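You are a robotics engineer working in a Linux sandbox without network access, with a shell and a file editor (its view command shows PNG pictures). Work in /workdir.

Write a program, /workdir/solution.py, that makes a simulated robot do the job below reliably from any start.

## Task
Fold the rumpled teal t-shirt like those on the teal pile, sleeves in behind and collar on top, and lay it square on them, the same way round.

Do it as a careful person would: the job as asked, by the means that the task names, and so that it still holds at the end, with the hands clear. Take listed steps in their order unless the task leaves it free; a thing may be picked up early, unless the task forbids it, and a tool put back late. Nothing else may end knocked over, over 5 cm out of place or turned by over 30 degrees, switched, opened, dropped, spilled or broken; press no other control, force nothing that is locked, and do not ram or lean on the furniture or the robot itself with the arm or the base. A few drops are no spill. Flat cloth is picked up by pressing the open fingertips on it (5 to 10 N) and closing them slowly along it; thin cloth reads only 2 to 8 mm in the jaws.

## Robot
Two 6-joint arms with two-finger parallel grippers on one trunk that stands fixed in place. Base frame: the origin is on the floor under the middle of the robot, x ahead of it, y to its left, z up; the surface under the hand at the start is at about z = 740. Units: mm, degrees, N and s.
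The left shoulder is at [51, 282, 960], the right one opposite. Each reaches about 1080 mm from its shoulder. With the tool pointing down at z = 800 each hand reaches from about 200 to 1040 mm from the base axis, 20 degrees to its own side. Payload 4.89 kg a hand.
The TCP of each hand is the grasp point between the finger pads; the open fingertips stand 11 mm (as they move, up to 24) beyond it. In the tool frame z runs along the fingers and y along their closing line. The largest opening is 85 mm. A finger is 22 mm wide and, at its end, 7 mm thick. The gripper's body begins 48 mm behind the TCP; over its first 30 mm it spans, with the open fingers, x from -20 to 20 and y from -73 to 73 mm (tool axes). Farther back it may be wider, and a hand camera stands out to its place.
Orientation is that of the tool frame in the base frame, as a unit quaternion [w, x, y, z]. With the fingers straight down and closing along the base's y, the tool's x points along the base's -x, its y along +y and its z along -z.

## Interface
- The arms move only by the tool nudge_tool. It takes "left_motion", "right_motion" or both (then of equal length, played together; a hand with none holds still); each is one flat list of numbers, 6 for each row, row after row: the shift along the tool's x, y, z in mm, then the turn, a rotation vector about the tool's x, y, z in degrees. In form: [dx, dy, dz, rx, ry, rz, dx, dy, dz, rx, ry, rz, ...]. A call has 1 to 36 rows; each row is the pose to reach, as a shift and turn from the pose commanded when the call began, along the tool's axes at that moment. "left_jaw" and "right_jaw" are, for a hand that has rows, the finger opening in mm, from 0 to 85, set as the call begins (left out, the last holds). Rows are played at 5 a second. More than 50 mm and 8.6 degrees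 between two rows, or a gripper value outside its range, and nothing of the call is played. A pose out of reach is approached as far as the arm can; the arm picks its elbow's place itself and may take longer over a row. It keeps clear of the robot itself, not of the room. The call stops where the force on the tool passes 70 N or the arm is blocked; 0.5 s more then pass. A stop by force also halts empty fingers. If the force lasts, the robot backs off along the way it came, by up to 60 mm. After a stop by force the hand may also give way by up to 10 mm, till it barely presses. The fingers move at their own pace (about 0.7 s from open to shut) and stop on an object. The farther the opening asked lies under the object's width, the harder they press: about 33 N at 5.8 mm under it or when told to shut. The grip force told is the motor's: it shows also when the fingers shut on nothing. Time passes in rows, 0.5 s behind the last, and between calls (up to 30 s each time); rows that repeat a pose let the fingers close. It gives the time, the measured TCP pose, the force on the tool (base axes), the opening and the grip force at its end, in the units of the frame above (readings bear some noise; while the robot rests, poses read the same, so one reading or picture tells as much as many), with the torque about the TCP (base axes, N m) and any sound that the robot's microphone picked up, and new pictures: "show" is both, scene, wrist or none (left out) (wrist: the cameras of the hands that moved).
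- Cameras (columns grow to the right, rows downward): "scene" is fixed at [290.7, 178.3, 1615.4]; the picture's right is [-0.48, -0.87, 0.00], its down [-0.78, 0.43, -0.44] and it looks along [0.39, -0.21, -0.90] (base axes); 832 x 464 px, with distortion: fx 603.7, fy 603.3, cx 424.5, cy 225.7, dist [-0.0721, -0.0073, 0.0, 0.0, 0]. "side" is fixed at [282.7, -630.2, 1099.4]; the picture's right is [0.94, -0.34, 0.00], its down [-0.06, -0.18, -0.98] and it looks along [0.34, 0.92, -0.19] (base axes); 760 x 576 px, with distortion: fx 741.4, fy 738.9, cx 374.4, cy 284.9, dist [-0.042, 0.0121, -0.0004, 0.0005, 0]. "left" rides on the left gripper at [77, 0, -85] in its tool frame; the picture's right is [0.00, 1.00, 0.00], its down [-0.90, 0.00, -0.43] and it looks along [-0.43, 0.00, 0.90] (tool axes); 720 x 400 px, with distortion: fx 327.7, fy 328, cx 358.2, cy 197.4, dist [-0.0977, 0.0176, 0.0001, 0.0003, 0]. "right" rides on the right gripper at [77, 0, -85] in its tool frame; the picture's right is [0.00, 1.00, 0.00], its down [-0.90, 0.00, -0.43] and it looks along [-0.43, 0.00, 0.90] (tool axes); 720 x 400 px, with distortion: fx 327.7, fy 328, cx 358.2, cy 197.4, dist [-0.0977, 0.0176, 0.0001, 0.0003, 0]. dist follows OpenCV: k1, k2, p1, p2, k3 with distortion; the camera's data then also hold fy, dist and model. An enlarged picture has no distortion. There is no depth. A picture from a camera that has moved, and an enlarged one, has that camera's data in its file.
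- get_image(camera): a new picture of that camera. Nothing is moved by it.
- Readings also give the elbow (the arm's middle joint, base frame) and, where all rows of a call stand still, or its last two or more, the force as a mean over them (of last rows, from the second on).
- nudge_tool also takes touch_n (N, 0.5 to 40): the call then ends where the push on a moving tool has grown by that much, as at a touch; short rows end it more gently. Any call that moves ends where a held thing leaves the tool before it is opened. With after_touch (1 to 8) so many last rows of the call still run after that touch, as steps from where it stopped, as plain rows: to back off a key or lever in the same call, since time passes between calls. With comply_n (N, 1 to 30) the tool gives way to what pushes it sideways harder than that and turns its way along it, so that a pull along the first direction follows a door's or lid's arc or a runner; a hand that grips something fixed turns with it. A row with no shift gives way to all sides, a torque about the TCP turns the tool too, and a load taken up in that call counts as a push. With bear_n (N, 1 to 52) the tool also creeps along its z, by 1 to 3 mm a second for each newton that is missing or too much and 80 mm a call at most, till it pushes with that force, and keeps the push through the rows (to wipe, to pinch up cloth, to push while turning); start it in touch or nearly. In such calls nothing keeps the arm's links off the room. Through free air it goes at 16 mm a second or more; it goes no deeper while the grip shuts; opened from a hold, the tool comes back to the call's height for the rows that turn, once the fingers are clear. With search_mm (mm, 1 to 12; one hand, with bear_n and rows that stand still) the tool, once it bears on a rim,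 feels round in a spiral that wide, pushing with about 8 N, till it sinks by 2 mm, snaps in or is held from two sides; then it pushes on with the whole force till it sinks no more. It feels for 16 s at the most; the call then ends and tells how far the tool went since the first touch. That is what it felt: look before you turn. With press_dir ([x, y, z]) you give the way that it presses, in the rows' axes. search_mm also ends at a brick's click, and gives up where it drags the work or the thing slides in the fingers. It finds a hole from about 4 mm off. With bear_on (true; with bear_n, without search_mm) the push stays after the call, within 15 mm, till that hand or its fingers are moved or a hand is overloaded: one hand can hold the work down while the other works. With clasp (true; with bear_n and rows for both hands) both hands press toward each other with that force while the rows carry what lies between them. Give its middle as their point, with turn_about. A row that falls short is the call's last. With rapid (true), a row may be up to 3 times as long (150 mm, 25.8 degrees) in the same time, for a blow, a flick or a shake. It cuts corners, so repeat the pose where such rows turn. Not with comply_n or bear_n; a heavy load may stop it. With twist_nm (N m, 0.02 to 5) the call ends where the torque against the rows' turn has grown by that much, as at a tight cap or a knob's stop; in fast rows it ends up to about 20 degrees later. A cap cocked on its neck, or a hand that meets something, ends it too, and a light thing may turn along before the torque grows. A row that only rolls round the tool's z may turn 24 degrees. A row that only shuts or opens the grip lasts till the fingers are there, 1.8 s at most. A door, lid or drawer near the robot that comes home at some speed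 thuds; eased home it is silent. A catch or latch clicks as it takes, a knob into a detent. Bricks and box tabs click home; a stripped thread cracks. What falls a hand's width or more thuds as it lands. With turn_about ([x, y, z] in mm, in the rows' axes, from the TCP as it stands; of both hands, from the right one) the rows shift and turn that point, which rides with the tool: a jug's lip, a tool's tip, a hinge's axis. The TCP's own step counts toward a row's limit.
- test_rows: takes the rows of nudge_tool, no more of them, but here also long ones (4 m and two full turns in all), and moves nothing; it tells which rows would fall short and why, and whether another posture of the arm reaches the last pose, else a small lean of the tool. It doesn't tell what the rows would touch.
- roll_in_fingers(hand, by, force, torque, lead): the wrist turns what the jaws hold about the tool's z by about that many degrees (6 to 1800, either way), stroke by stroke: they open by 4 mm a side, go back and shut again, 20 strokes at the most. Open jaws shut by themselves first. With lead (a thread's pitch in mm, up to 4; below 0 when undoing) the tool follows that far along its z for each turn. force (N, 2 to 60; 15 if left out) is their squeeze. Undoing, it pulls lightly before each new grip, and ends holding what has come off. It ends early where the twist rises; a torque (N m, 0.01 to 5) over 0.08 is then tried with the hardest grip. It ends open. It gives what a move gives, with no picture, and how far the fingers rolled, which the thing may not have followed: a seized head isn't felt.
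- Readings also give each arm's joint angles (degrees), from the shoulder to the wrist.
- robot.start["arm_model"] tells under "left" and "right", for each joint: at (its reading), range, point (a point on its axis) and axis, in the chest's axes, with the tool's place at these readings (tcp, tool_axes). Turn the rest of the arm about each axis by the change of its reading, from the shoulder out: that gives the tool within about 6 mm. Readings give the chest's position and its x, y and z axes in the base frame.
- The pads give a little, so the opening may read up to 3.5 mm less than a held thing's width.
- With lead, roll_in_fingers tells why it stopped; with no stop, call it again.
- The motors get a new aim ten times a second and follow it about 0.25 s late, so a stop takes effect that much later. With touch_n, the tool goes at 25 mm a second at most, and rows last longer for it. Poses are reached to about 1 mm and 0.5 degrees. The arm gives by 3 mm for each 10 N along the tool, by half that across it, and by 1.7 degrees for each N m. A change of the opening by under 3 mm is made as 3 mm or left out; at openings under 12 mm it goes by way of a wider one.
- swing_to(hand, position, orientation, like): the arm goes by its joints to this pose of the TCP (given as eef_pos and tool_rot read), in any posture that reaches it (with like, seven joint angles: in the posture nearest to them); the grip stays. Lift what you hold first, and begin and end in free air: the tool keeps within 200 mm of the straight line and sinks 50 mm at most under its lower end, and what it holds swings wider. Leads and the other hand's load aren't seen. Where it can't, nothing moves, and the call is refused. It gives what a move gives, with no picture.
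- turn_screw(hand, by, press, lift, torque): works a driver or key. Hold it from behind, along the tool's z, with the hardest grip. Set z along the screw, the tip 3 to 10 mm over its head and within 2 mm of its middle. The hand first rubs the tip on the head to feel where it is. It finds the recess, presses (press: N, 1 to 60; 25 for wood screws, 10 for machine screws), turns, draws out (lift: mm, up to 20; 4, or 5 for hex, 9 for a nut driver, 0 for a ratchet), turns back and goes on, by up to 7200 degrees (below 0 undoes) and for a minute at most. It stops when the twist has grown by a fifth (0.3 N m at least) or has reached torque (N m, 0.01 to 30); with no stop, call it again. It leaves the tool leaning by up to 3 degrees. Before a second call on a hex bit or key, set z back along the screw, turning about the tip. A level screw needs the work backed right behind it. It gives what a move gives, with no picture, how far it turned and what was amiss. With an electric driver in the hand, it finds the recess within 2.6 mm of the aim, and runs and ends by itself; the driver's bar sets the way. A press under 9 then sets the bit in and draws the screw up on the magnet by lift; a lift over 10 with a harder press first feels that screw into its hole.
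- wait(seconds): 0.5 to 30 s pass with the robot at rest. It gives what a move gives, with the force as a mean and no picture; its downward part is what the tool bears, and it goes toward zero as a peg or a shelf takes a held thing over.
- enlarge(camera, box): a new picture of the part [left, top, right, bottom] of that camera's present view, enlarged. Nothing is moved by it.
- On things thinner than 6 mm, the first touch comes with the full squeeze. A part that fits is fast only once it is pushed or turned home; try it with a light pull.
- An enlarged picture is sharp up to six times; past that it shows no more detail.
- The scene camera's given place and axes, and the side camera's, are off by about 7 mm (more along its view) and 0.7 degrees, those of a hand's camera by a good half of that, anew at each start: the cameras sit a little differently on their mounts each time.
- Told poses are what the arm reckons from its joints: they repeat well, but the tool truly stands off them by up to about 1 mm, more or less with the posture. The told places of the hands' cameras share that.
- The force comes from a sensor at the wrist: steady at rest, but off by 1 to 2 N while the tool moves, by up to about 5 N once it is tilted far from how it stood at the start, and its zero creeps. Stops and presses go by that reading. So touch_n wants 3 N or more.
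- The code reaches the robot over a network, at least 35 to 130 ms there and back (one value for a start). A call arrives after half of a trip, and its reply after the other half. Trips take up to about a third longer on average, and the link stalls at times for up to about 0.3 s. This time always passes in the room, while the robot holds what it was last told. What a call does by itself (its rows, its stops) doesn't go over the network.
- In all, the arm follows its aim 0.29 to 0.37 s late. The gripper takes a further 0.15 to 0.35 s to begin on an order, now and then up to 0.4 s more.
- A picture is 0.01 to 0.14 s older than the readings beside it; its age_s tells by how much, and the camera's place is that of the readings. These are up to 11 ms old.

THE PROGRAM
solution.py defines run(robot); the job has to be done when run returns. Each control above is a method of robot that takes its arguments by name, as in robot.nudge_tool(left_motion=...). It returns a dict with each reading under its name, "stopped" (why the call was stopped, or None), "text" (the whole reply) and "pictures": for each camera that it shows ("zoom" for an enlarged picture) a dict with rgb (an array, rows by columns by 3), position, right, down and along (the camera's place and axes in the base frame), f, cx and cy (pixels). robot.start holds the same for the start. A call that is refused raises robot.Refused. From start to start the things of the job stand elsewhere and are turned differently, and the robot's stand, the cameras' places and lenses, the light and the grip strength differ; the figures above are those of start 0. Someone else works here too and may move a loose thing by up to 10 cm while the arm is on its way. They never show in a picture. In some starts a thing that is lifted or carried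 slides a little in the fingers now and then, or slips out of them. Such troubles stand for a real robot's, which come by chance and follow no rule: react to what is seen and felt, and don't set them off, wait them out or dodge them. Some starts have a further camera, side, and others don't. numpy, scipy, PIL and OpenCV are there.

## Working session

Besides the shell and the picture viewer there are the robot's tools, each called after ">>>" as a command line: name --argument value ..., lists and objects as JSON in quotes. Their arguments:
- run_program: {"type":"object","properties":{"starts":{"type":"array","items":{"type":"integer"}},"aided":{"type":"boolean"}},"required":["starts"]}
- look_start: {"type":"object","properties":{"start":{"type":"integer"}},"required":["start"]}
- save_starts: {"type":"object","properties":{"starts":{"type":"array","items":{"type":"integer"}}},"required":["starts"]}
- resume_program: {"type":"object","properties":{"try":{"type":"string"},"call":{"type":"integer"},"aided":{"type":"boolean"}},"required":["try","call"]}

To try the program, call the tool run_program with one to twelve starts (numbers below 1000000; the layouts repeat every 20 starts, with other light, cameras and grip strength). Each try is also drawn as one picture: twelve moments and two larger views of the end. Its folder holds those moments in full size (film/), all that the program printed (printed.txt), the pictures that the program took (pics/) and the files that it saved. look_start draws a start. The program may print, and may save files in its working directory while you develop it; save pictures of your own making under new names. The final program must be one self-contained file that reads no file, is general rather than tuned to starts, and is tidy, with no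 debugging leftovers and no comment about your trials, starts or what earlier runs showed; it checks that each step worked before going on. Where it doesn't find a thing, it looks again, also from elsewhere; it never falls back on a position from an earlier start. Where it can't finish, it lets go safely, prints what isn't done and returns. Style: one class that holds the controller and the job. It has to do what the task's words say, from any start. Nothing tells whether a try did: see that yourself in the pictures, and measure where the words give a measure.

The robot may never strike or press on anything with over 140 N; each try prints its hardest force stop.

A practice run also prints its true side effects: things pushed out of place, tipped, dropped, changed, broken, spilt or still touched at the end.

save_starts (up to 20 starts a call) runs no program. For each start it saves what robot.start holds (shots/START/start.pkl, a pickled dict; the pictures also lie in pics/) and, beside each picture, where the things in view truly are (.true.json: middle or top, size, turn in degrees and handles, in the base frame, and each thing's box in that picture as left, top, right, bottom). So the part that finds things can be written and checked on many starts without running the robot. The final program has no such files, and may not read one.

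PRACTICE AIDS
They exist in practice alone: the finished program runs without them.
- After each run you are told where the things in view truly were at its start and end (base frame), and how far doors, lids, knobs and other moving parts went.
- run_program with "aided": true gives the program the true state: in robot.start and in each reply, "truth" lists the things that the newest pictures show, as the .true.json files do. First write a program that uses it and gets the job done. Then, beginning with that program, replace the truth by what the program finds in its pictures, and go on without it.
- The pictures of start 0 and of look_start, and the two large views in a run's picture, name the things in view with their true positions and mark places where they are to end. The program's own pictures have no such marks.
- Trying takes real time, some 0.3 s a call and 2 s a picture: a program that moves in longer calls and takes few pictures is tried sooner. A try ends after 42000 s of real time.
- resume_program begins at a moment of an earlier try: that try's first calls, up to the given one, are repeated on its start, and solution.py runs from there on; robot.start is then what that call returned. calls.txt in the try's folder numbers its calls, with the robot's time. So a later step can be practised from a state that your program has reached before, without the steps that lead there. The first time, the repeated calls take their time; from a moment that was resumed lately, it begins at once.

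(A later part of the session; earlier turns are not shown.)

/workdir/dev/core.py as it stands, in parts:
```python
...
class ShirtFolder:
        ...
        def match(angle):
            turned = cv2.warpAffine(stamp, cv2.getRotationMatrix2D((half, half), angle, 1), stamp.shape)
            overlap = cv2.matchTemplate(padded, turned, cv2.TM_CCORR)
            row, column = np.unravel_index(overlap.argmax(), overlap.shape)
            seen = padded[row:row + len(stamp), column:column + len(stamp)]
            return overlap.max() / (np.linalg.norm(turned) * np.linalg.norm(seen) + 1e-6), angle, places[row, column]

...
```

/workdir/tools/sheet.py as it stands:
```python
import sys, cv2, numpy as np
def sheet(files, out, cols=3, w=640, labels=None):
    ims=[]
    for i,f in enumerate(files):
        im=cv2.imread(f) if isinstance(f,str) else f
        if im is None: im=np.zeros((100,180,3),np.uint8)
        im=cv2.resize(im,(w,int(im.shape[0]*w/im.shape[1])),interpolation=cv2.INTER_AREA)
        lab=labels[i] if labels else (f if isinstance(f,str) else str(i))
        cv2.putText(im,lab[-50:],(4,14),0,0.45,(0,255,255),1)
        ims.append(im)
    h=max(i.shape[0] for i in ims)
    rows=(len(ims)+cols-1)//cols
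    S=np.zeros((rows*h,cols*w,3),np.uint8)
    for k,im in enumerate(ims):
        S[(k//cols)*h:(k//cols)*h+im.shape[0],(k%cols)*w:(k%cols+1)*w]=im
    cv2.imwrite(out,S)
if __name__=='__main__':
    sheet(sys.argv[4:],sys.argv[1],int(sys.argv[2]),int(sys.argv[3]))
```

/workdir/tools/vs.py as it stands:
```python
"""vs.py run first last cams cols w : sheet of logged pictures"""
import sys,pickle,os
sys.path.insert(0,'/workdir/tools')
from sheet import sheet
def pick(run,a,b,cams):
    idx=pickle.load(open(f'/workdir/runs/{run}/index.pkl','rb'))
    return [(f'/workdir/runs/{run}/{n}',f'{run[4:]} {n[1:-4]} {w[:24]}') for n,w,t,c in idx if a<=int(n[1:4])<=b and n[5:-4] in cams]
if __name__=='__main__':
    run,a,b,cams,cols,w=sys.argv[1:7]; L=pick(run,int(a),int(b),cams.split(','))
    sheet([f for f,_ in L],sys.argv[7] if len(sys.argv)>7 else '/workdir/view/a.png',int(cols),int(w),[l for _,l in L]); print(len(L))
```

```bash
cd /workdir; cat > tools/taut.py <<'E'
import sys,re,numpy as np
def rows(run):
    L=R=T=None
    for l in open(f'/workdir/runs/{run}/log.txt'):
        m=re.match(r'\[(\d+)\|(\d+)\|([\d.]+)\](.*)',l)
        if not m: continue
        t=m[4]; p=re.search(r'L(\[.*?\]) F(\[.*?\]) w([\d.]+) R(\[.*?\]) F(\[.*?\]) w([\d.]+)(.*)',t)
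        if p: L,R=np.array(eval(p[1])),np.array(eval(p[4])); w=(p[3],p[6]); wh=t.split()[0]
        elif 'TRUTH' in t:
            d=eval(t[t.index('{'):]); T=np.array(d['own_corners']+[d['neck']])
            if wh=='take_tail' and max(L[2],R[2])>1500 and pend!=m[1]: pend=m[1]; H=L if L[2]>R[2] else R; yield f'{m[1]} {m[3]} hang w{w} dist {np.linalg.norm(T-H,axis=1).round().astype(int)}'
        elif 'TAUT' in t: yield f'{m[1]} {m[3]} {t.split()[1]} w{w} L{np.linalg.norm(T-L,axis=1).round().astype(int)} R{np.linalg.norm(T-R,axis=1).round().astype(int)} drop{(L[2]-T[:,2]).round().astype(int)}'
        elif 'TROUBLE' in t and 'reach' not in t: yield f'{m[1]}    {wh} {t.strip()[:100]}'
        if not p and L is None: pend=None
        if m[1]=='1': pend=None
if __name__=='__main__':
    for r in sys.argv[1:]:
        print('==',r)
        for x in rows(r): print('  ',x.replace("'",'').replace(', ',','))
E
python3 tools/taut.py 009_start{60,65,67,68,62,70,77,74,73,66,63,61}
```

```text
== 009_start60
   23 42.7 hang w(0.0,3.7) dist [ 41 423 641 103 368]
   38 65.2 686 w(2.8,3.7) L[692 299  32 612 315] R[ 39 398 696 107 380] drop[32 56 31 67 49]
   44    lay_out TROUBLE stopped in row 3 (right hand): the force on the tool passed its limit at 112 N (the readings
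   50 77.0 685 w(2.8,3.7) L[690 311  32 638 310] R[ 39 397 689 101 390] drop[32 90 32 85 71]
   56    lay_out TROUBLE stopped in row 3 (right hand): the force on the tool passed its limit at 81 N (the readings 
   62 89.0 694 w(2.8,3.7) L[700 562  32 684 363] R[ 43 419 706 121 413] drop[ 36 335  32 113 165]
   84 119.3 756 w(4.0,4.3) L[757 537  16 681 354] R[ 25 427 760 460 648] drop[ 16 292  11 407 301]
   104 148.2 531 w(4.7,3.7) L[727 583 170 533 148] R[538 750 548  32 407] drop[536 579 169  33  63]
   123 179.2 488 w(1.6,3.1) L[506  34 591 741 701] R[ 28 490 740 511 693] drop[ 17  23 588 508 650]
== 009_start65
   23 44.0 hang w(0.0,4.9) dist [ 31 427 704 479 615]
   35 64.0 665 w(4.9,4.3) L[667 508  22 679 379] R[ 31 424 664 467 606] drop[ 27 323  20 443 340]
   56 93.5 682 w(7.5,5.2) L[616 476  15 653 350] R[ 70 443 681 471 627] drop[ 22 306  15 431 318]
   79 124.6 659 w(8.4,4.1) L[686 424  16 675 344] R[531 728 679  34 394] drop[490 416  16  32 143]
   104 157.9 732 w(6.7,3.5) L[741 477  37 638 302] R[ 31 443 733 546 552] drop[ 19 272  27 456 180]
   123 184.3 hang w(3.5,45.2) dist [567 791 705  22 391]
== 009_start67
   24 40.0 hang w(4.4,85.3) dist [ 25 423 743 510 661]
   37 60.9 799 w(3.9,3.6) L[ 27 450 805 511 687] R[806 552  30 690 367] drop[ 25 296  27 433 312]
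   43    lay_out TROUBLE stopped in row 4 (right hand): the force on the tool passed its limit at 78 N (the readings 
   51 74.8 798 w(3.9,3.6) L[ 27 450 803 513 689] R[804 550  29 696 367] drop[ 25 296  26 438 314]
   72 104.7 675 w(5.7,4.4) L[ 17 307 662 545 653] R[677 595 186 540 176] drop[ 16 269 172 423 168]
   95 137.0 750 w(8.1,4.4) L[ 37 402 763 513 670] R[762 527  32 686 348] drop[ 23 259  31 447 302]
   115 165.0 659 w(4.4,3.9) L[ 79 415 690 439 616] R[617 590 142 524 165] drop[ 55 364 129 346 149]
== 009_start68
   23 40.6 hang w(4.1,85.2) dist [ 26 417 735 509 657]
   36 64.4 788 w(3.6,4.1) L[ 29 452 789 513 680] R[790 564  27 705 380] drop[ 27 317  26 448 327]
   42    lay_out TROUBLE stopped in row 4 (right hand): the force on the tool passed its limit at 73 N (the readings 
   50 79.0 791 w(3.6,4.1) L[ 29 448 793 515 681] R[794 559  26 708 381] drop[ 27 308  25 450 327]
   69 105.9 565 w(4.8,3.6) L[ 10 364 552 472 550] R[569 467  63 531 178] drop[ -5 298  56 411 169]
   92 136.4 593 w(2.9,6.7) L[229 270 573 538 597] R[606 541  97 528 178] drop[225 244  90 440 176]
   112 162.6 610 w(2.4,3.6) L[183 346 635 489 588] R[650 601 200 499 146] drop[182 327 189 384 138]
== 009_start62
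   23 41.8 hang w(0.0,3.9) dist [ 29 441 755 526 668]
   36 63.0 721 w(5.3,3.9) L[725 515  25 683 368] R[ 30 430 723 515 662] drop[ 28 298  25 464 333]
   59 90.8 735 w(4.8,4.8) L[745 512  54 682 375] R[ 27 374 718 464 653] drop[ 13 225  24 412 327]
   78 120.1 533 w(6.0,3.7) L[717 517 115 540 161] R[536 689 452  27 398] drop[532 500  57  26  66]
   100 150.4 615 w(4.4,3.7) L[188 286 647 620 640] R[557 747 695  26 380] drop[161 275 592  27 364]
   122 181.0 677 w(3.7,3.7) L[179 275 693 577 643] R[532 559  25 699 375] drop[ 69 213  26 527 344]
== 009_start70
   23 42.1 hang w(0.0,4.0) dist [ 25 443 754 515 661]
   36 61.0 745 w(6.5,4.3) L[753 526  44 395  72] R[ 26 458 755 491 685] drop[ 25 314  44 224   7]
   52 79.7 hang w(4.8,45.1) dist [739 506  39 457  89]
   66 103.7 757 w(5.2,5.2) L[769 535  41 497 125] R[ 26 445 766 480 704] drop[ 10 302  41 302 103]
   163    release TROUBLE the shirt did not open out
== 009_start77
   23 44.9 hang w(0.0,6.0) dist [  9 438 714 505 651]
   37 69.0 786 w(4.1,4.3) L[791 539  32 700 384] R[  9 446 791 521 690] drop[  5 287  31 450 333]
   64 113.2 hang w(44.8,3.6) dist [553 783 703  33 388]
   78 138.1 817 w(1.5,3.2) L[483  39 164 813 477] R[559 809 695  33 387] drop[319  25  95  24 126]
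   102 171.3 665 w(5.2,3.6) L[335  93 544 664 632] R[530 683 690  11 367] drop[261  85 507  11 337]
   127 199.5 700 w(4.1,4.1) L[765 539  29 714 393] R[513 767 711  10 362] drop[495 518  25  10 123]
== 009_start74
   23 41.5 hang w(0.0,4.3) dist [ 30 421 706 483 619]
   36 61.5 722 w(4.0,4.3) L[723 538  27 688 372] R[ 32 423 723 491 643] drop[ 31 307  26 449 330]
   151    release TROUBLE the shirt did not open out
   283    release TROUBLE the shirt did not open out
   415    release TROUBLE the shirt did not open out
   547    release TROUBLE the shirt did not open out
== 009_start73
   23 41.1 hang w(0.0,5.2) dist [ 30 402 630  84 357]
   38 65.2 681 w(3.6,5.2) L[688 283  34 634 295] R[ 32 413 692 110 398] drop[27 54 32 91 49]
   153    release TROUBLE the shirt did not open out
   285    release TROUBLE the shirt did not open out
   417    release TROUBLE the shirt did not open out
   549    release TROUBLE the shirt did not open out
== 009_start66
   23 45.4 hang w(0.0,6.0) dist [ 20 421 647 103 375]
   39 73.2 691 w(3.5,4.5) L[705 319  33 604 309] R[ 21 396 712 116 404] drop[14 54 31 47 47]
   52    lay_out/take_second/take_corners/pinch TROUBLE stopped in row 2 (right hand): the force on the tool passed its limit at 70 N (the readings 
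   56 93.9 hang w(3.2,45.2) dist [771 533  29 689 350]
   68 114.9 762 w(3.2,4.0) L[767 545  30 700 379] R[ 31 430 775 471 646] drop[ 25 296  27 422 319]
   92 146.3 652 w(6.5,3.2) L[711 461  42 648 339] R[529 762 658  39 388] drop[504 457  38  28 148]
   112 175.0 487 w(2.5,3.5) L[496  26 572 740 714] R[ 32 491 747 563 699] drop[ 14   9 572 561 660]
== 009_start63
   23 41.6 hang w(0.0,4.0) dist [ 35 420 696 482 617]
   37 67.4 721 w(3.5,4.0) L[717 528  26 684 375] R[ 34 423 724 489 648] drop[ 30 296  25 445 334]
   63 105.1 hang w(44.9,3.5) dist [554 785 703  36 391]
   75 128.1 712 w(5.3,3.3) L[469  90  18 730 365] R[566 686 731  33 402] drop[362  73  18  22 105]
   146 216.2 hang w(4.4,45.1) dist [381  49  24 645 299]
   161 239.6 682 w(4.0,4.0) L[408  69  25 687 368] R[538 693 688  14 356] drop[319  66  16   4 109]
== 009_start61
   24 44.6 hang w(0.0,6.8) dist [ 45 425 650 103 377]
   39 72.0 680 w(4.3,6.5) L[689 304  33 584 298] R[ 49 397 687 111 396] drop[32 74 33 43 55]
   59 102.7 698 w(3.7,4.3) L[633 523 101 607 252] R[ 69 406 693 442 603] drop[ -1 300  94 379 211]
   80 136.3 666 w(4.7,8.1) L[647 522  29 682 352] R[ 79 367 692 436 570] drop[ 25 277  26 413 294]
   104 169.5 682 w(4.7,3.7) L[743 485  33 676 362] R[533 741 684  31 387] drop[513 471  31  30 154]
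```

```bash
cd /workdir; for r in 60 65 67 68 62 70 77 74 73 66 63 61; do echo -n "$r: "; ls runs/009_start$r | grep -c side; done | xargs; python3 - <<'E'
import sys; sys.path.insert(0,'/workdir/tools')
from vs import *
L=[]
for r in (60,65,67,68,62,77,74,63,66,70,73,61):
    x=pick(f'009_start{r}',23,52,['side'])
    if x: L+=x[:4]+[x[-1]]*(4-len(x[:4]))
sheet([f for f,_ in L[:24]],'/workdir/view/a.png',4,440,[l for _,l in L[:24]]); print(len(L))
E
```

```text
60: 20 65: 15 67: 17 68: 17 62: 17 70: 21 77: 16 74: 63 73: 63 66: 18 63: 20 61: 14
48
```

View /workdir/view/a.png

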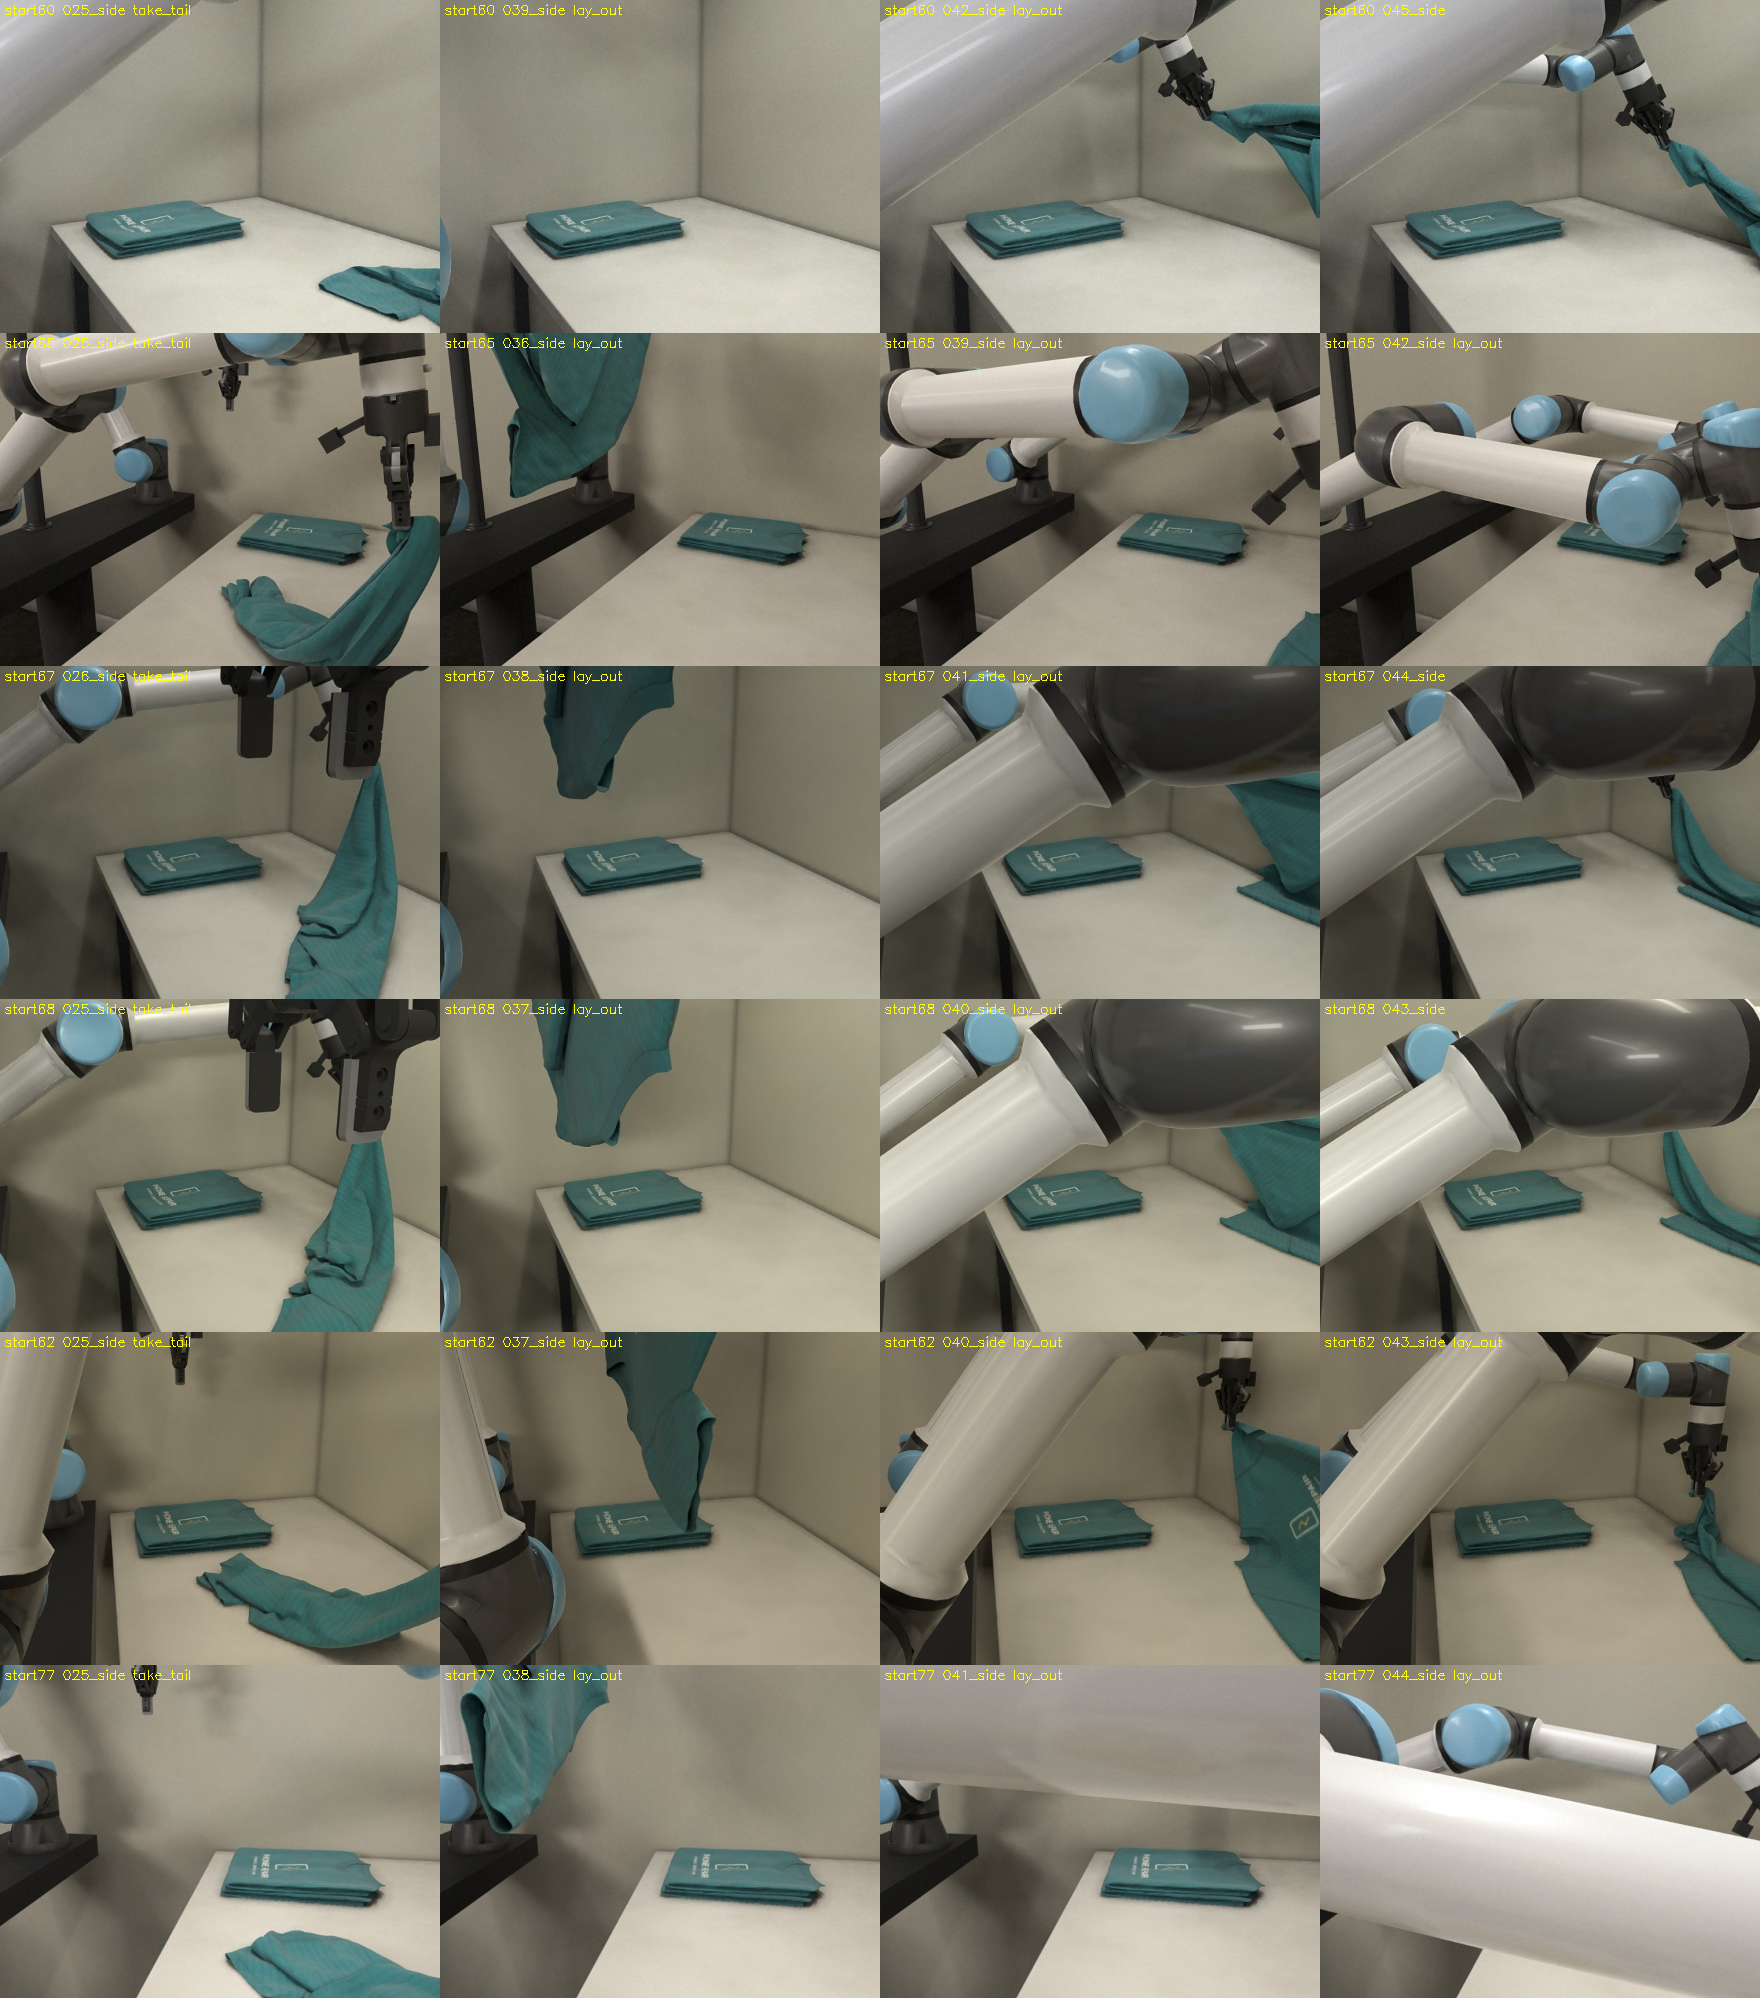

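```bash
cd /workdir; ls; ls dev tools runs; nproc; free -g; wc -l dev/core.py
```

```text
dev
pics
runs
shots
solution.py
start0
tools
view
dev:
__pycache__
batch1.py
batch2.py
batch3.py
core.py
core_b2.py
lib0.py
mock.py
mock0.py
mockrun.py
replay.py
wrap.py

runs:
002_start4
003_start4
004_start0
004_start18
004_start19
004_start20
004_start25
004_start27
004_start28
004_start29
004_start5
004_start7
004_start8
004_start9
005_start0
006_start5
007_start40
007_start41
007_start42
007_start43
007_start46
007_start50
007_start52
007_start54
008_start0
008_start10
008_start16
008_start17
008_start18
008_start19
008_start2
008_start4
008_start5
008_start7
008_start8
008_start9
009_start60
009_start61
009_start62
009_start63
009_start65
009_start66
009_start67
009_start68
009_start70
009_start73
009_start74
009_start77

tools:
geo.py
hem.py
lg.py
regrips.py
sheet.py
taut.py
top.py
vs.py
2
               total        used        free      shared  buff/cache   available
Mem:               3           0           3           0           0           3
Swap:              0           0           0
885 dev/core.py
```

```bash
cd /workdir; sed -n 1,460p dev/core.py
```

```text
"""Folds a rumpled t-shirt like those on a pile and lays it on them.

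The hands go from corner to corner of the shirt, stretching it and laying it out, until
its shoulders lie flat. It is folded in half by the shoulders, lifted along one side fold
and laid on the pile so that both sides turn in behind.

Places on the table are complex numbers, x + iy in the base frame, and headings are
unit complex numbers. Heights count from the table top. A hand's stop is a tuple
(place, height, facing, lean): its camera looks along facing, its jaws close across
that, and its fingers lean from the plumb line toward lean by abs(lean) degrees.
"""
import cv2
import numpy as np
from scipy import ndimage
from scipy.spatial.transform import Rotation

HANDS = ('left', 'right')
SIDE = {'left': 1, 'right': -1}
OTHER = {'left': 'right', 'right': 'left'}

# The arms.
ROW_TIME = 0.2
TOOL_LENGTH, WRIST_OFFSET, WRIST_LINK = 242, 134, 100
STRETCH_LIMIT = 792
ROLL_LIMIT = 160
FINGERS_DOWN = Rotation.from_euler('y', 180, degrees=True)
PINCH_FORCE = 8
GIVE = 0.3                      # mm for each newton along the tool

# The pictures.
PIXEL = 2                       # mm, in views from above
CAMERA = (77, 0, -85)           # in the tool frame
FINGER_ROW = 234                # the fingers fill a hand's picture below this row
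VIEW_MIDDLE = 13                # degrees from the tool's axis to the middle of the rest

# The shirt; its shoulder line is given as (across, along) from the print's lettering.
SHOULDER_LINE = ((0, 249), (72, 260), (100, 243), (130, 232), (238, 190))
SHOULDER_GRIP = 190             # from the middle line
HEM_TO_GRIP = 623
GRIP_TO_COLLAR = 62
HEM_SPAN = 515                  # the most that grips at the hem's corners lie apart
OPENING = 40

# The way on which one hand trails the shirt, as (distance along the heading, height).
TRAIL = ((-620, 830), (0, 330))
# Two hands lay it out over this distance, between heights that go by their span.
LAY_RUN = 650
LAY_HEIGHTS = ((HEM_SPAN, 725, 410), (590, 720, 310), (690, 590, 310), (np.inf, 510, 310))


def unit(vector):
    return np.exp(1j * np.angle(vector))


def turn(degrees):
    return np.exp(1j * np.radians(degrees))


def tool_axes(yaw, lean):
    """The orientation of a hand that is turned by yaw degrees and then leant."""
    return (Rotation.from_rotvec(np.stack([lean.imag, -lean.real, 0 * yaw], -1), degrees=True)
            * Rotation.from_rotvec(np.stack([0 * yaw, 0 * yaw, yaw], -1), degrees=True) * FINGERS_DOWN)


def toward(direction, wanted):
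    """A direction or its opposite, whichever lies nearer to the one wanted."""
    return direction if (wanted / direction).real >= 0 else -direction


def rectangle(back, front, half_width):
    """Points round a rectangle that lies along the real axis."""
    return np.array([along + 1j * across for along in np.linspace(back, front, 4)
                     for across in np.linspace(-half_width, half_width, 4)])


def grid(origin, heading, half_length, half_width):
    """The places of a view's pixels; its rows follow each other along the heading."""
    along = np.arange(-half_length, half_length + 1, PIXEL)
    across = np.arange(-half_width, half_width + 1, PIXEL)
    return origin + heading * (along[:, None] + 1j * across)


def disc(diameter):
    size = 2 * int(diameter / PIXEL / 2) + 1
    return cv2.getStructuringElement(cv2.MORPH_ELLIPSE, (size, size))


def morph(mask, operation, diameter):
    return cv2.morphologyEx(mask.astype(np.uint8), operation, disc(diameter)) > 0


def patches(mask, least_area):
    """The connected parts of a mask, the largest first."""
    labels, _ = ndimage.label(mask)
    areas = np.bincount(labels.ravel())[1:] * PIXEL ** 2
    return [labels == index + 1 for index in np.argsort(-areas) if areas[index] >= least_area]


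class ShirtFolder:
    """The controller of both arms, and the job."""

    def __init__(self, robot):
        self.robot = robot
        self.reading = robot.start
        self.shoulder = {hand: complex(*robot.start['arm_model'][hand]['point'][0][:2]) for hand in HANDS}
        self.shoulder_z = robot.start['chest position'][2]
        self.table = 740.0
        self.pile = None
        self.pile_top = 40.0
        self.floor_plan = grid(700, 1, 600, 1100)
        self.clearance = None
        self.work_side = None
        self.work_middle = 0j
        self.eye = None
        self.eye_error = 0
        self.grips = []
        self.shirt = None

    # ------------------------------------------------------------------ arms

    def stop_of(self, hand):
        """The stop at which a hand stands."""
        x, y, z = self.reading[hand + '_eef_pos']
        axes = self.axes_of(hand)
        fingers = axes.apply([0, 0, 1])
        lean = np.degrees(np.arccos(np.clip(-fingers[2], -1, 1))) * unit(complex(*fingers[:2]))
        upright = Rotation.from_rotvec([-lean.imag, lean.real, 0], degrees=True) * axes
        return complex(x, y), z - self.table, complex(*upright.apply([-1, 0, 0])[:2]), lean

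    def axes_of(self, hand):
        return Rotation.from_quat(np.roll(self.reading[hand + '_tool_rot'], -1))

    def stretch(self, hand, place, height, lean):
        """How far from its shoulder the forearm has to end."""
        tilt = np.radians(abs(lean))
        level, down = np.sin(tilt) * unit(lean), np.cos(tilt)
        wrist = place - TOOL_LENGTH * level - self.shoulder[hand]
        rise = self.table + height + TOOL_LENGTH * down - self.shoulder_z
        out = np.sqrt(np.maximum(abs(wrist) ** 2 - WRIST_OFFSET ** 2, 1))
        ahead = (level / unit(wrist / (out - 1j * SIDE[hand] * WRIST_OFFSET))).real
        link = WRIST_LINK / np.hypot(ahead, down)
        return np.hypot(out - link * down, rise - link * ahead)

    def outward(self, hand, place):
        return unit(place - self.shoulder[hand])

    def trace(self, hand, stops, at):
        """Positions and orientations along stops; the hand leans outward where it must."""
        keys = []
        for place, height, facing, lean in stops:
            outward = self.outward(hand, place)
            roll = np.clip(np.angle(facing / outward, deg=True), -ROLL_LIMIT, ROLL_LIMIT)
            keys.append((place, height, np.angle(outward, deg=True) + roll, lean))
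        place, height, yaw, lean = (np.interp(at, np.arange(len(keys)), column) for column in zip(*keys))
        leans = lean[:, None] + np.arange(100) * self.outward(hand, place)[:, None]
        stretch = self.stretch(hand, place[:, None], height[:, None], leans)
        lean = leans[np.arange(len(at)), np.maximum(stretch, STRETCH_LIMIT).argmin(1)]
        return np.c_[place.real, place.imag, self.table + height], tool_axes(yaw, lean)

    def send(self, rows, jaws=None, **options):
        """Plays rows. A lost grip or a blocked arm is a RuntimeError."""
        for hand, motion in rows.items():
            options[hand + '_motion'] = np.round(motion, 2).ravel().tolist()
        for hand, opening in (jaws or {}).items():
            options[hand + '_jaw'] = opening
        self.reading = self.robot.nudge_tool(**options)
        if self.reading['stopped'] and 'touch_n' not in options:
            raise RuntimeError(self.reading['stopped'])
        return self.reading.get('pictures')

    def move(self, *stages, speed=550, ramp=0.0, rest=0, **options):
        """Takes the hands through stages, each a dict of stops, and returns any pictures."""
        stops = {hand: [self.stop_of(hand)] for hand in HANDS if any(hand in stage for stage in stages)}
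        for stage in stages:
            for hand, way in stops.items():
                way.append(stage.get(hand, way[-1]))
        fine = np.linspace(0, len(stages), 16 * len(stages) + 1)
        seconds = np.full(len(fine) - 1, 1e-4)
        for hand, way in stops.items():
            positions, axes = self.trace(hand, way, fine)
            turned = np.degrees((axes[:-1].inv() * axes[1:]).magnitude())
            seconds = np.max([seconds, np.linalg.norm(np.diff(positions, axis=0), axis=1) / speed, turned / 90], 0)
        clock = np.r_[0, np.cumsum(seconds)]
        pace = np.ones(int(np.ceil(clock[-1] / ROW_TIME)))
        pace = np.convolve(pace, np.ones(1 + round(ramp / ROW_TIME)))
        at = np.interp(np.cumsum(np.r_[pace, np.zeros(rest)]) / pace.sum() * clock[-1], clock, fine)
        for first in range(0, len(at), 36):
            rows = {}
            for hand, way in stops.items():
                positions, axes = self.trace(hand, way, at[first:first + 36])
                undo = self.axes_of(hand).inv()
                rows[hand] = np.c_[undo.apply(positions - self.reading[hand + '_eef_pos']),
                                   (undo * axes).as_rotvec(degrees=True)]
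            pictures = self.send(rows, rapid=True, **options)
        for hand, way in stops.items():
            place, height = self.stop_of(hand)[:2]
            if np.hypot(abs(place - way[-1][0]), height - way[-1][1]) > 35:
                raise RuntimeError(f'the {hand} hand fell short')
        return pictures

    def shift(self, shifts, stay=0, **options):
        """Shifts hands by (across the table, up) from where they were told to be."""
        rows = {}
        for hand, (level, up) in shifts.items():
            row = np.r_[self.axes_of(hand).inv().apply([level.real, level.imag, up]), 0, 0, 0]
            rows[hand] = [row] * (1 + stay)
        return self.send(rows, **options)

    def push(self, hand):
        return self.reading[hand + '_contact_force'][2]

    def parking(self, hand):
        aside = max(360, SIDE[hand] * self.work_middle.imag + 400)
        return complex(390, SIDE[hand] * aside), 420, 1, 0

    def nearer_hand(self, place):
        return min(HANDS, key=lambda hand: abs(place - self.shoulder[hand]))

    def feel_height(self, place, guess):
        """The height of a surface, by a light touch of the shut fingers."""
        hand = self.nearer_hand(place)
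        facing = self.outward(hand, place)
        self.move({hand: (place, 200, facing, 0), OTHER[hand]: self.parking(OTHER[hand])},
                  {hand: (place, guess + 65, facing, 0)}, jaws={hand: 0})
        down = self.axes_of(hand).inv().apply([0, 0, -4])
        self.send({hand: [np.r_[down * step, 0, 0, 0] for step in range(1, 20)]}, touch_n=4)
        if not self.reading['stopped']:
            raise RuntimeError('no surface was felt where one was seen')
        _, height, _, lean = self.stop_of(hand)
        self.move({hand: (place, 200, facing, 0)})
        return height - self.tip_depth(0, lean)

    @staticmethod
    def tip_depth(opening, lean):
        """How far the fingertips end below the grasp point."""
        tilt = np.radians(abs(lean))
        return np.interp(opening, (20, 40, 60, 85), (24, 22.6, 18.8, 11)) * np.cos(tilt) + 11 * np.sin(tilt)

    def pinch_stop(self, hand, place, facing, opening, level):
        """The stop with both fingertips on a level, which leans only about their line."""
        outward = self.outward(hand, place)
        for facing in (facing, unit(toward(facing, outward) + outward), outward):
            leans = np.arange(0, 36, 2) * toward(facing, outward)
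            fits = self.stretch(hand, place, level + 25, leans) < STRETCH_LIMIT - 4
            if fits.any():
                lean = leans[fits.argmax()]
                return place, level + self.tip_depth(opening, lean), facing, lean
        raise RuntimeError('the shirt lies out of reach')

    def pinch(self, grips, opening=OPENING, level=0):
        """Presses open fingertips on the cloth at each (place, facing) and shuts them."""
        stops = {hand: self.pinch_stop(hand, *grip, opening, level) for hand, grip in grips.items()}
        self.move({hand: (place, height + 70, facing, lean) for hand, (place, height, facing, lean) in stops.items()},
                  jaws=dict.fromkeys(stops, opening))
        unloaded = {hand: self.push(hand) for hand in stops}
        self.move(stops, speed=200, ramp=0.2)
        for _ in range(3):
            missing = {hand: PINCH_FORCE - (self.push(hand) - unloaded[hand]) for hand in stops}
            shifts = {hand: (0, -GIVE * lack) for hand, lack in missing.items() if not -8 < lack < 3.5}
            if not shifts:
                break
            self.shift(shifts)
        shifts = dict.fromkeys(stops, (0, 0))
        if len(stops) == 2:
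            # Jaws that shut along the line between the hands would stretch the cloth.
            for hand, (place, _, facing, _) in stops.items():
                inward = unit(stops[OTHER[hand]][0] - place)
                if abs((inward / facing).imag) > 0.7:
                    shifts[hand] = (inward * opening * 0.3, 0)
        self.shift(shifts, stay=int(any(level for level, _ in shifts.values())), jaws=dict.fromkeys(stops, 0))
        self.grips = [hand for hand in self.grips if hand not in stops] + list(stops)

    def holders(self):
        """The hands that hold cloth, the older grip first."""
        return [hand for hand in self.grips if self.reading[hand + '_grip_width'] > 0.3]

    def check_grip(self, *hands):
        for hand in hands:
            if hand not in self.holders():
                raise RuntimeError(f'the {hand} hand holds no cloth')

    def release(self, *hands, opening=45):
        """Opens the jaws and draws the fingers back along their own length."""
        self.grips = [hand for hand in self.grips if hand not in hands]
        self.send({hand: [[0] * 6, [0, 0, -25, 0, 0, 0], [0, 0, -70, 0, 0, 0]] for hand in hands},
                  jaws=dict.fromkeys(hands, opening))

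    def hoist(self, goal, via=0.5):
        """Stages that lift two hands to their goal, turning the line between them."""
        start = {hand: self.stop_of(hand) for hand in HANDS}
        middles, spans, angles = [], [], []
        for stops in (start, goal):
            line = stops['left'][0] - stops['right'][0]
            middles.append(stops['right'][0] + line / 2)
            spans.append(np.hypot(abs(line), stops['left'][1] - stops['right'][1]))
            angles.append(np.angle(line / 1j, deg=True))
        stages = []
        for part in np.linspace(0, 1, 9)[1:]:
            risen = min(1, part / via * (2 - part / via)) if part < via else 1
            moved = part ** 2 * (3 - 2 * part)
            middle, span, angle = (pair[0] + (pair[1] - pair[0]) * moved for pair in (middles, spans, angles))
            heights = {hand: start[hand][1] + (goal[hand][1] - start[hand][1]) * risen for hand in HANDS}
            half = np.sqrt(span ** 2 - (heights['left'] - heights['right']) ** 2) / 2
            stage = {}
            for hand in HANDS:
                rolls = [np.angle(stops[hand][2] / self.outward(hand, stops[hand][0]), deg=True) for stops in (start, goal)]
                place = middle + SIDE[hand] * half * 1j * turn(angle)
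                facing = self.outward(hand, place) * turn(rolls[0] + (rolls[1] - rolls[0]) * moved)
                stage[hand] = (place, heights[hand], facing, start[hand][3] + (goal[hand][3] - start[hand][3]) * moved)
            stages.append(stage)
        return stages

    def held_span(self):
        return np.linalg.norm(np.subtract(self.reading['left_eef_pos'], self.reading['right_eef_pos']))

    def tension(self):
        """How hard the cloth draws the hands together."""
        line = np.subtract(self.reading['left_eef_pos'], self.reading['right_eef_pos']) / self.held_span()
        return np.subtract(self.reading['right_contact_force'], self.reading['left_contact_force']) @ line / 2

    def distance(self, hand, place, height):
        return np.hypot(abs(place - self.shoulder[hand]), self.table + height - self.shoulder_z)

    def overreach(self, hand, place, height):
        """By how much a place is too far for a hand, or too near the robot."""
        radius = abs(place - self.shoulder[hand])
        far = self.distance(hand, place, height) - 1010 if height else radius - 890
        return np.maximum(np.maximum(far, 0), 330 - np.minimum(radius, place.real))

    # ---------------------------------------------------------------- seeing

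    def vantage(self, hand, target, height, facing=None):
        """The stop from which a hand's camera, at that height, sees a target most steeply."""
        outward = self.outward(hand, target)
        facing = outward if facing is None else facing
        for lean in np.arange(0, 43, 3) * outward:
            axes = tool_axes(np.angle(facing, deg=True), lean)
            sight = axes.apply([-np.tan(np.radians(VIEW_MIDDLE)), 0, 1])
            x, y, above = sight * height / sight[2] - axes.apply(CAMERA)
            stop = target + complex(x, y), above, facing, lean
            if self.stretch(hand, stop[0], above, lean) < STRETCH_LIMIT:
                break
        return stop

    def look(self, target, facing=None, height=620):
        """A picture from above, by the hand nearest the pile, with both hands empty."""
        stop = self.vantage(self.eye, target, height, facing)
        self.move({self.eye: stop, OTHER[self.eye]: self.parking(OTHER[self.eye])}, rest=2)
        picture = dict(self.robot.get_image(camera=self.eye)['pictures'][self.eye])
        error = self.eye_error * stop[2]
        picture['position'] = np.subtract(picture['position'], [error.real, error.imag, 0])
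        return [picture]

    def top_view(self, pictures, places, height):
        """The colours at places of a level plane, from the steepest picture; black if unseen."""
        view = np.zeros(places.shape + (3,), np.float32)
        steepest = np.zeros(places.shape, np.float32)
        for picture in pictures:
            rays = (np.dstack([places.real, places.imag, np.full(places.shape, self.table + height)])
                    - picture['position']).astype(np.float32)
            depth = np.maximum(rays @ np.float32(picture['along']), 1)
            x, y = rays @ np.float32(picture['right']) / depth, rays @ np.float32(picture['down']) / depth
            square = np.minimum(x * x + y * y, 3)
            lens = 1 + picture['dist'][0] * square + picture['dist'][1] * square ** 2
            column = picture['f'] * x * lens + picture['cx']
            row = picture['fy'] * y * lens + picture['cy']
            steepness = -rays[..., 2] / np.linalg.norm(rays, axis=2)
            better = ((column > 1) & (column < picture['rgb'].shape[1] - 2) & (row > 1) & (row < FINGER_ROW)
                      & (steepness > steepest))
            colours = cv2.GaussianBlur(picture['rgb'], (0, 0), 0.7)
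            view[better] = cv2.remap(colours, np.float32(column), np.float32(row), cv2.INTER_LINEAR)[better]
            steepest[better] = steepness[better]
        return view

    @staticmethod
    def cloth_and_ink(view):
        """Where a view shows teal cloth, and how strongly that is printed on."""
        red, green, blue = np.moveaxis(view + 4, 2, 0)
        teal = morph((green > 1.3 * red) & (blue > 1.2 * red) & (blue < 1.13 * green), cv2.MORPH_OPEN, 4)
        if not teal.any():
            return teal, np.zeros(teal.shape, np.float32)
        cloth = morph(teal, cv2.MORPH_CLOSE, 16)
        holes = ndimage.binary_fill_holes(cloth) & ~cloth
        cloth |= holes & ~morph(morph(holes, cv2.MORPH_OPEN, 28), cv2.MORPH_DILATE, 12)
        ink = (red - np.median(red[teal] / green[teal]) * green) / np.median(green[teal])
        return cloth, np.float32(np.clip((ink - 0.15) / 0.4, 0, 1) * morph(cloth, cv2.MORPH_ERODE, 12))

    def on_pile(self, places, margin):
        local = (places - self.pile['middle']) / self.pile['heading']
        return ((abs(local.real) < self.pile['length'] / 2 + margin)
                & (abs(local.imag) < self.pile['width'] / 2 + margin))

    def see_shirt(self, pictures, places):
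        """The masks of the loose shirt, of its print, and of places where it could lie unseen."""
        view = self.top_view(pictures, places, 4)
        cloth, ink = self.cloth_and_ink(view)
        hidden = self.on_pile(places, 15) | ~view.any(2)
        found = patches(morph(cloth & ~hidden, cv2.MORPH_OPEN, 8), 1500)
        if not found:
            raise RuntimeError('the shirt is not where it was looked for')
        return found[0], ink * found[0], hidden

    @staticmethod
    def box(points):
        """Middle, direction, length and width of the least rectangle round points."""
        middle, sides, angle = cv2.minAreaRect(np.float32(np.c_[points.real, points.imag]))
        return complex(*middle), turn(angle if sides[0] > sides[1] else angle + 90), max(sides), min(sides)

    def measure_pile(self, near):
        """Notes the pile's place, size and heading, and the print on it."""
        for _ in range(2):
            pictures = self.look(near, self.pile and self.pile['heading'])
            places = grid(near, 1, 330, 330)
            cloth, ink = self.cloth_and_ink(self.top_view(pictures, places, self.pile_top - 10))
            found = patches(morph(cloth, cv2.MORPH_OPEN, 8), 40000)
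            if not found:
                raise RuntimeError('the pile is not where it was seen')
            cloth = min(found, key=lambda patch: abs(places[patch].mean() - near))
            middle, heading, length, width = self.box(places[cloth])
            settled, near = abs(middle - near) < 20, middle
            if settled:
                break
        # The print's lines of text lie square to the heading, and its logo toward the collar.
        printed = (ink > 0.3) & cloth
        marks, weights = places[printed] - middle, ink[printed]

        def profile(direction):
            counts = np.histogram((marks / direction).real, np.arange(-200, 201), weights=weights)[0]
            return ndimage.gaussian_filter1d(counts, 1.5)

        heading = max(heading * turn(np.arange(-6, 6.1, 0.25)), key=lambda direction: (profile(direction) ** 2).sum())
        text = ndimage.gaussian_filter1d(profile(heading), 8).argmax() - 200
        if sum(np.percentile((marks / heading).real, (2, 98))) < 2 * text:
            heading, text = -heading, -text
        local = marks / heading
        across = np.percentile(local.imag[abs(local.real - text) < 15], (1, 99)).mean()
        lettering = middle + heading * complex(text, across)
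        stamp = self.cloth_and_ink(self.top_view(pictures, grid(lettering, heading, 140, 140), self.pile_top))[1]
        self.pile = dict(middle=middle, heading=heading, length=length, width=width, lettering=lettering,
                         stamp=stamp * (abs(grid(-40, 1, 140, 140)) < 125))

    def find_pile_again(self):
        """Follows the pile, by its print, if it has been moved."""
        middle, lettering, heading = (self.pile[key] for key in ('middle', 'lettering', 'heading'))
        places = grid(lettering, heading, 200, 200)
        ink = self.cloth_and_ink(self.top_view(self.look(middle, heading), places, self.pile_top))[1]
        seen, turned, score = self.match_print(places, ink)
        if score < 0.6:
            raise RuntimeError('the top of the pile is not seen')
        self.pile.update(middle=seen + (middle - lettering) * turned / heading, lettering=seen, heading=turned)

    def match_print(self, places, ink, spread=30):
        """Place and heading of the print's lettering in a view, and how well it matches."""
        ink = cv2.GaussianBlur(ink, (0, 0), 1.3)
        stamp = cv2.GaussianBlur(np.float32(self.pile['stamp']), (0, 0), 1.3)
        half = len(stamp) // 2
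        padded = np.pad(ink, half)

        def match(angle):
            turned = cv2.warpAffine(stamp, cv2.getRotationMatrix2D((half, half), angle, 1), stamp.shape)
```

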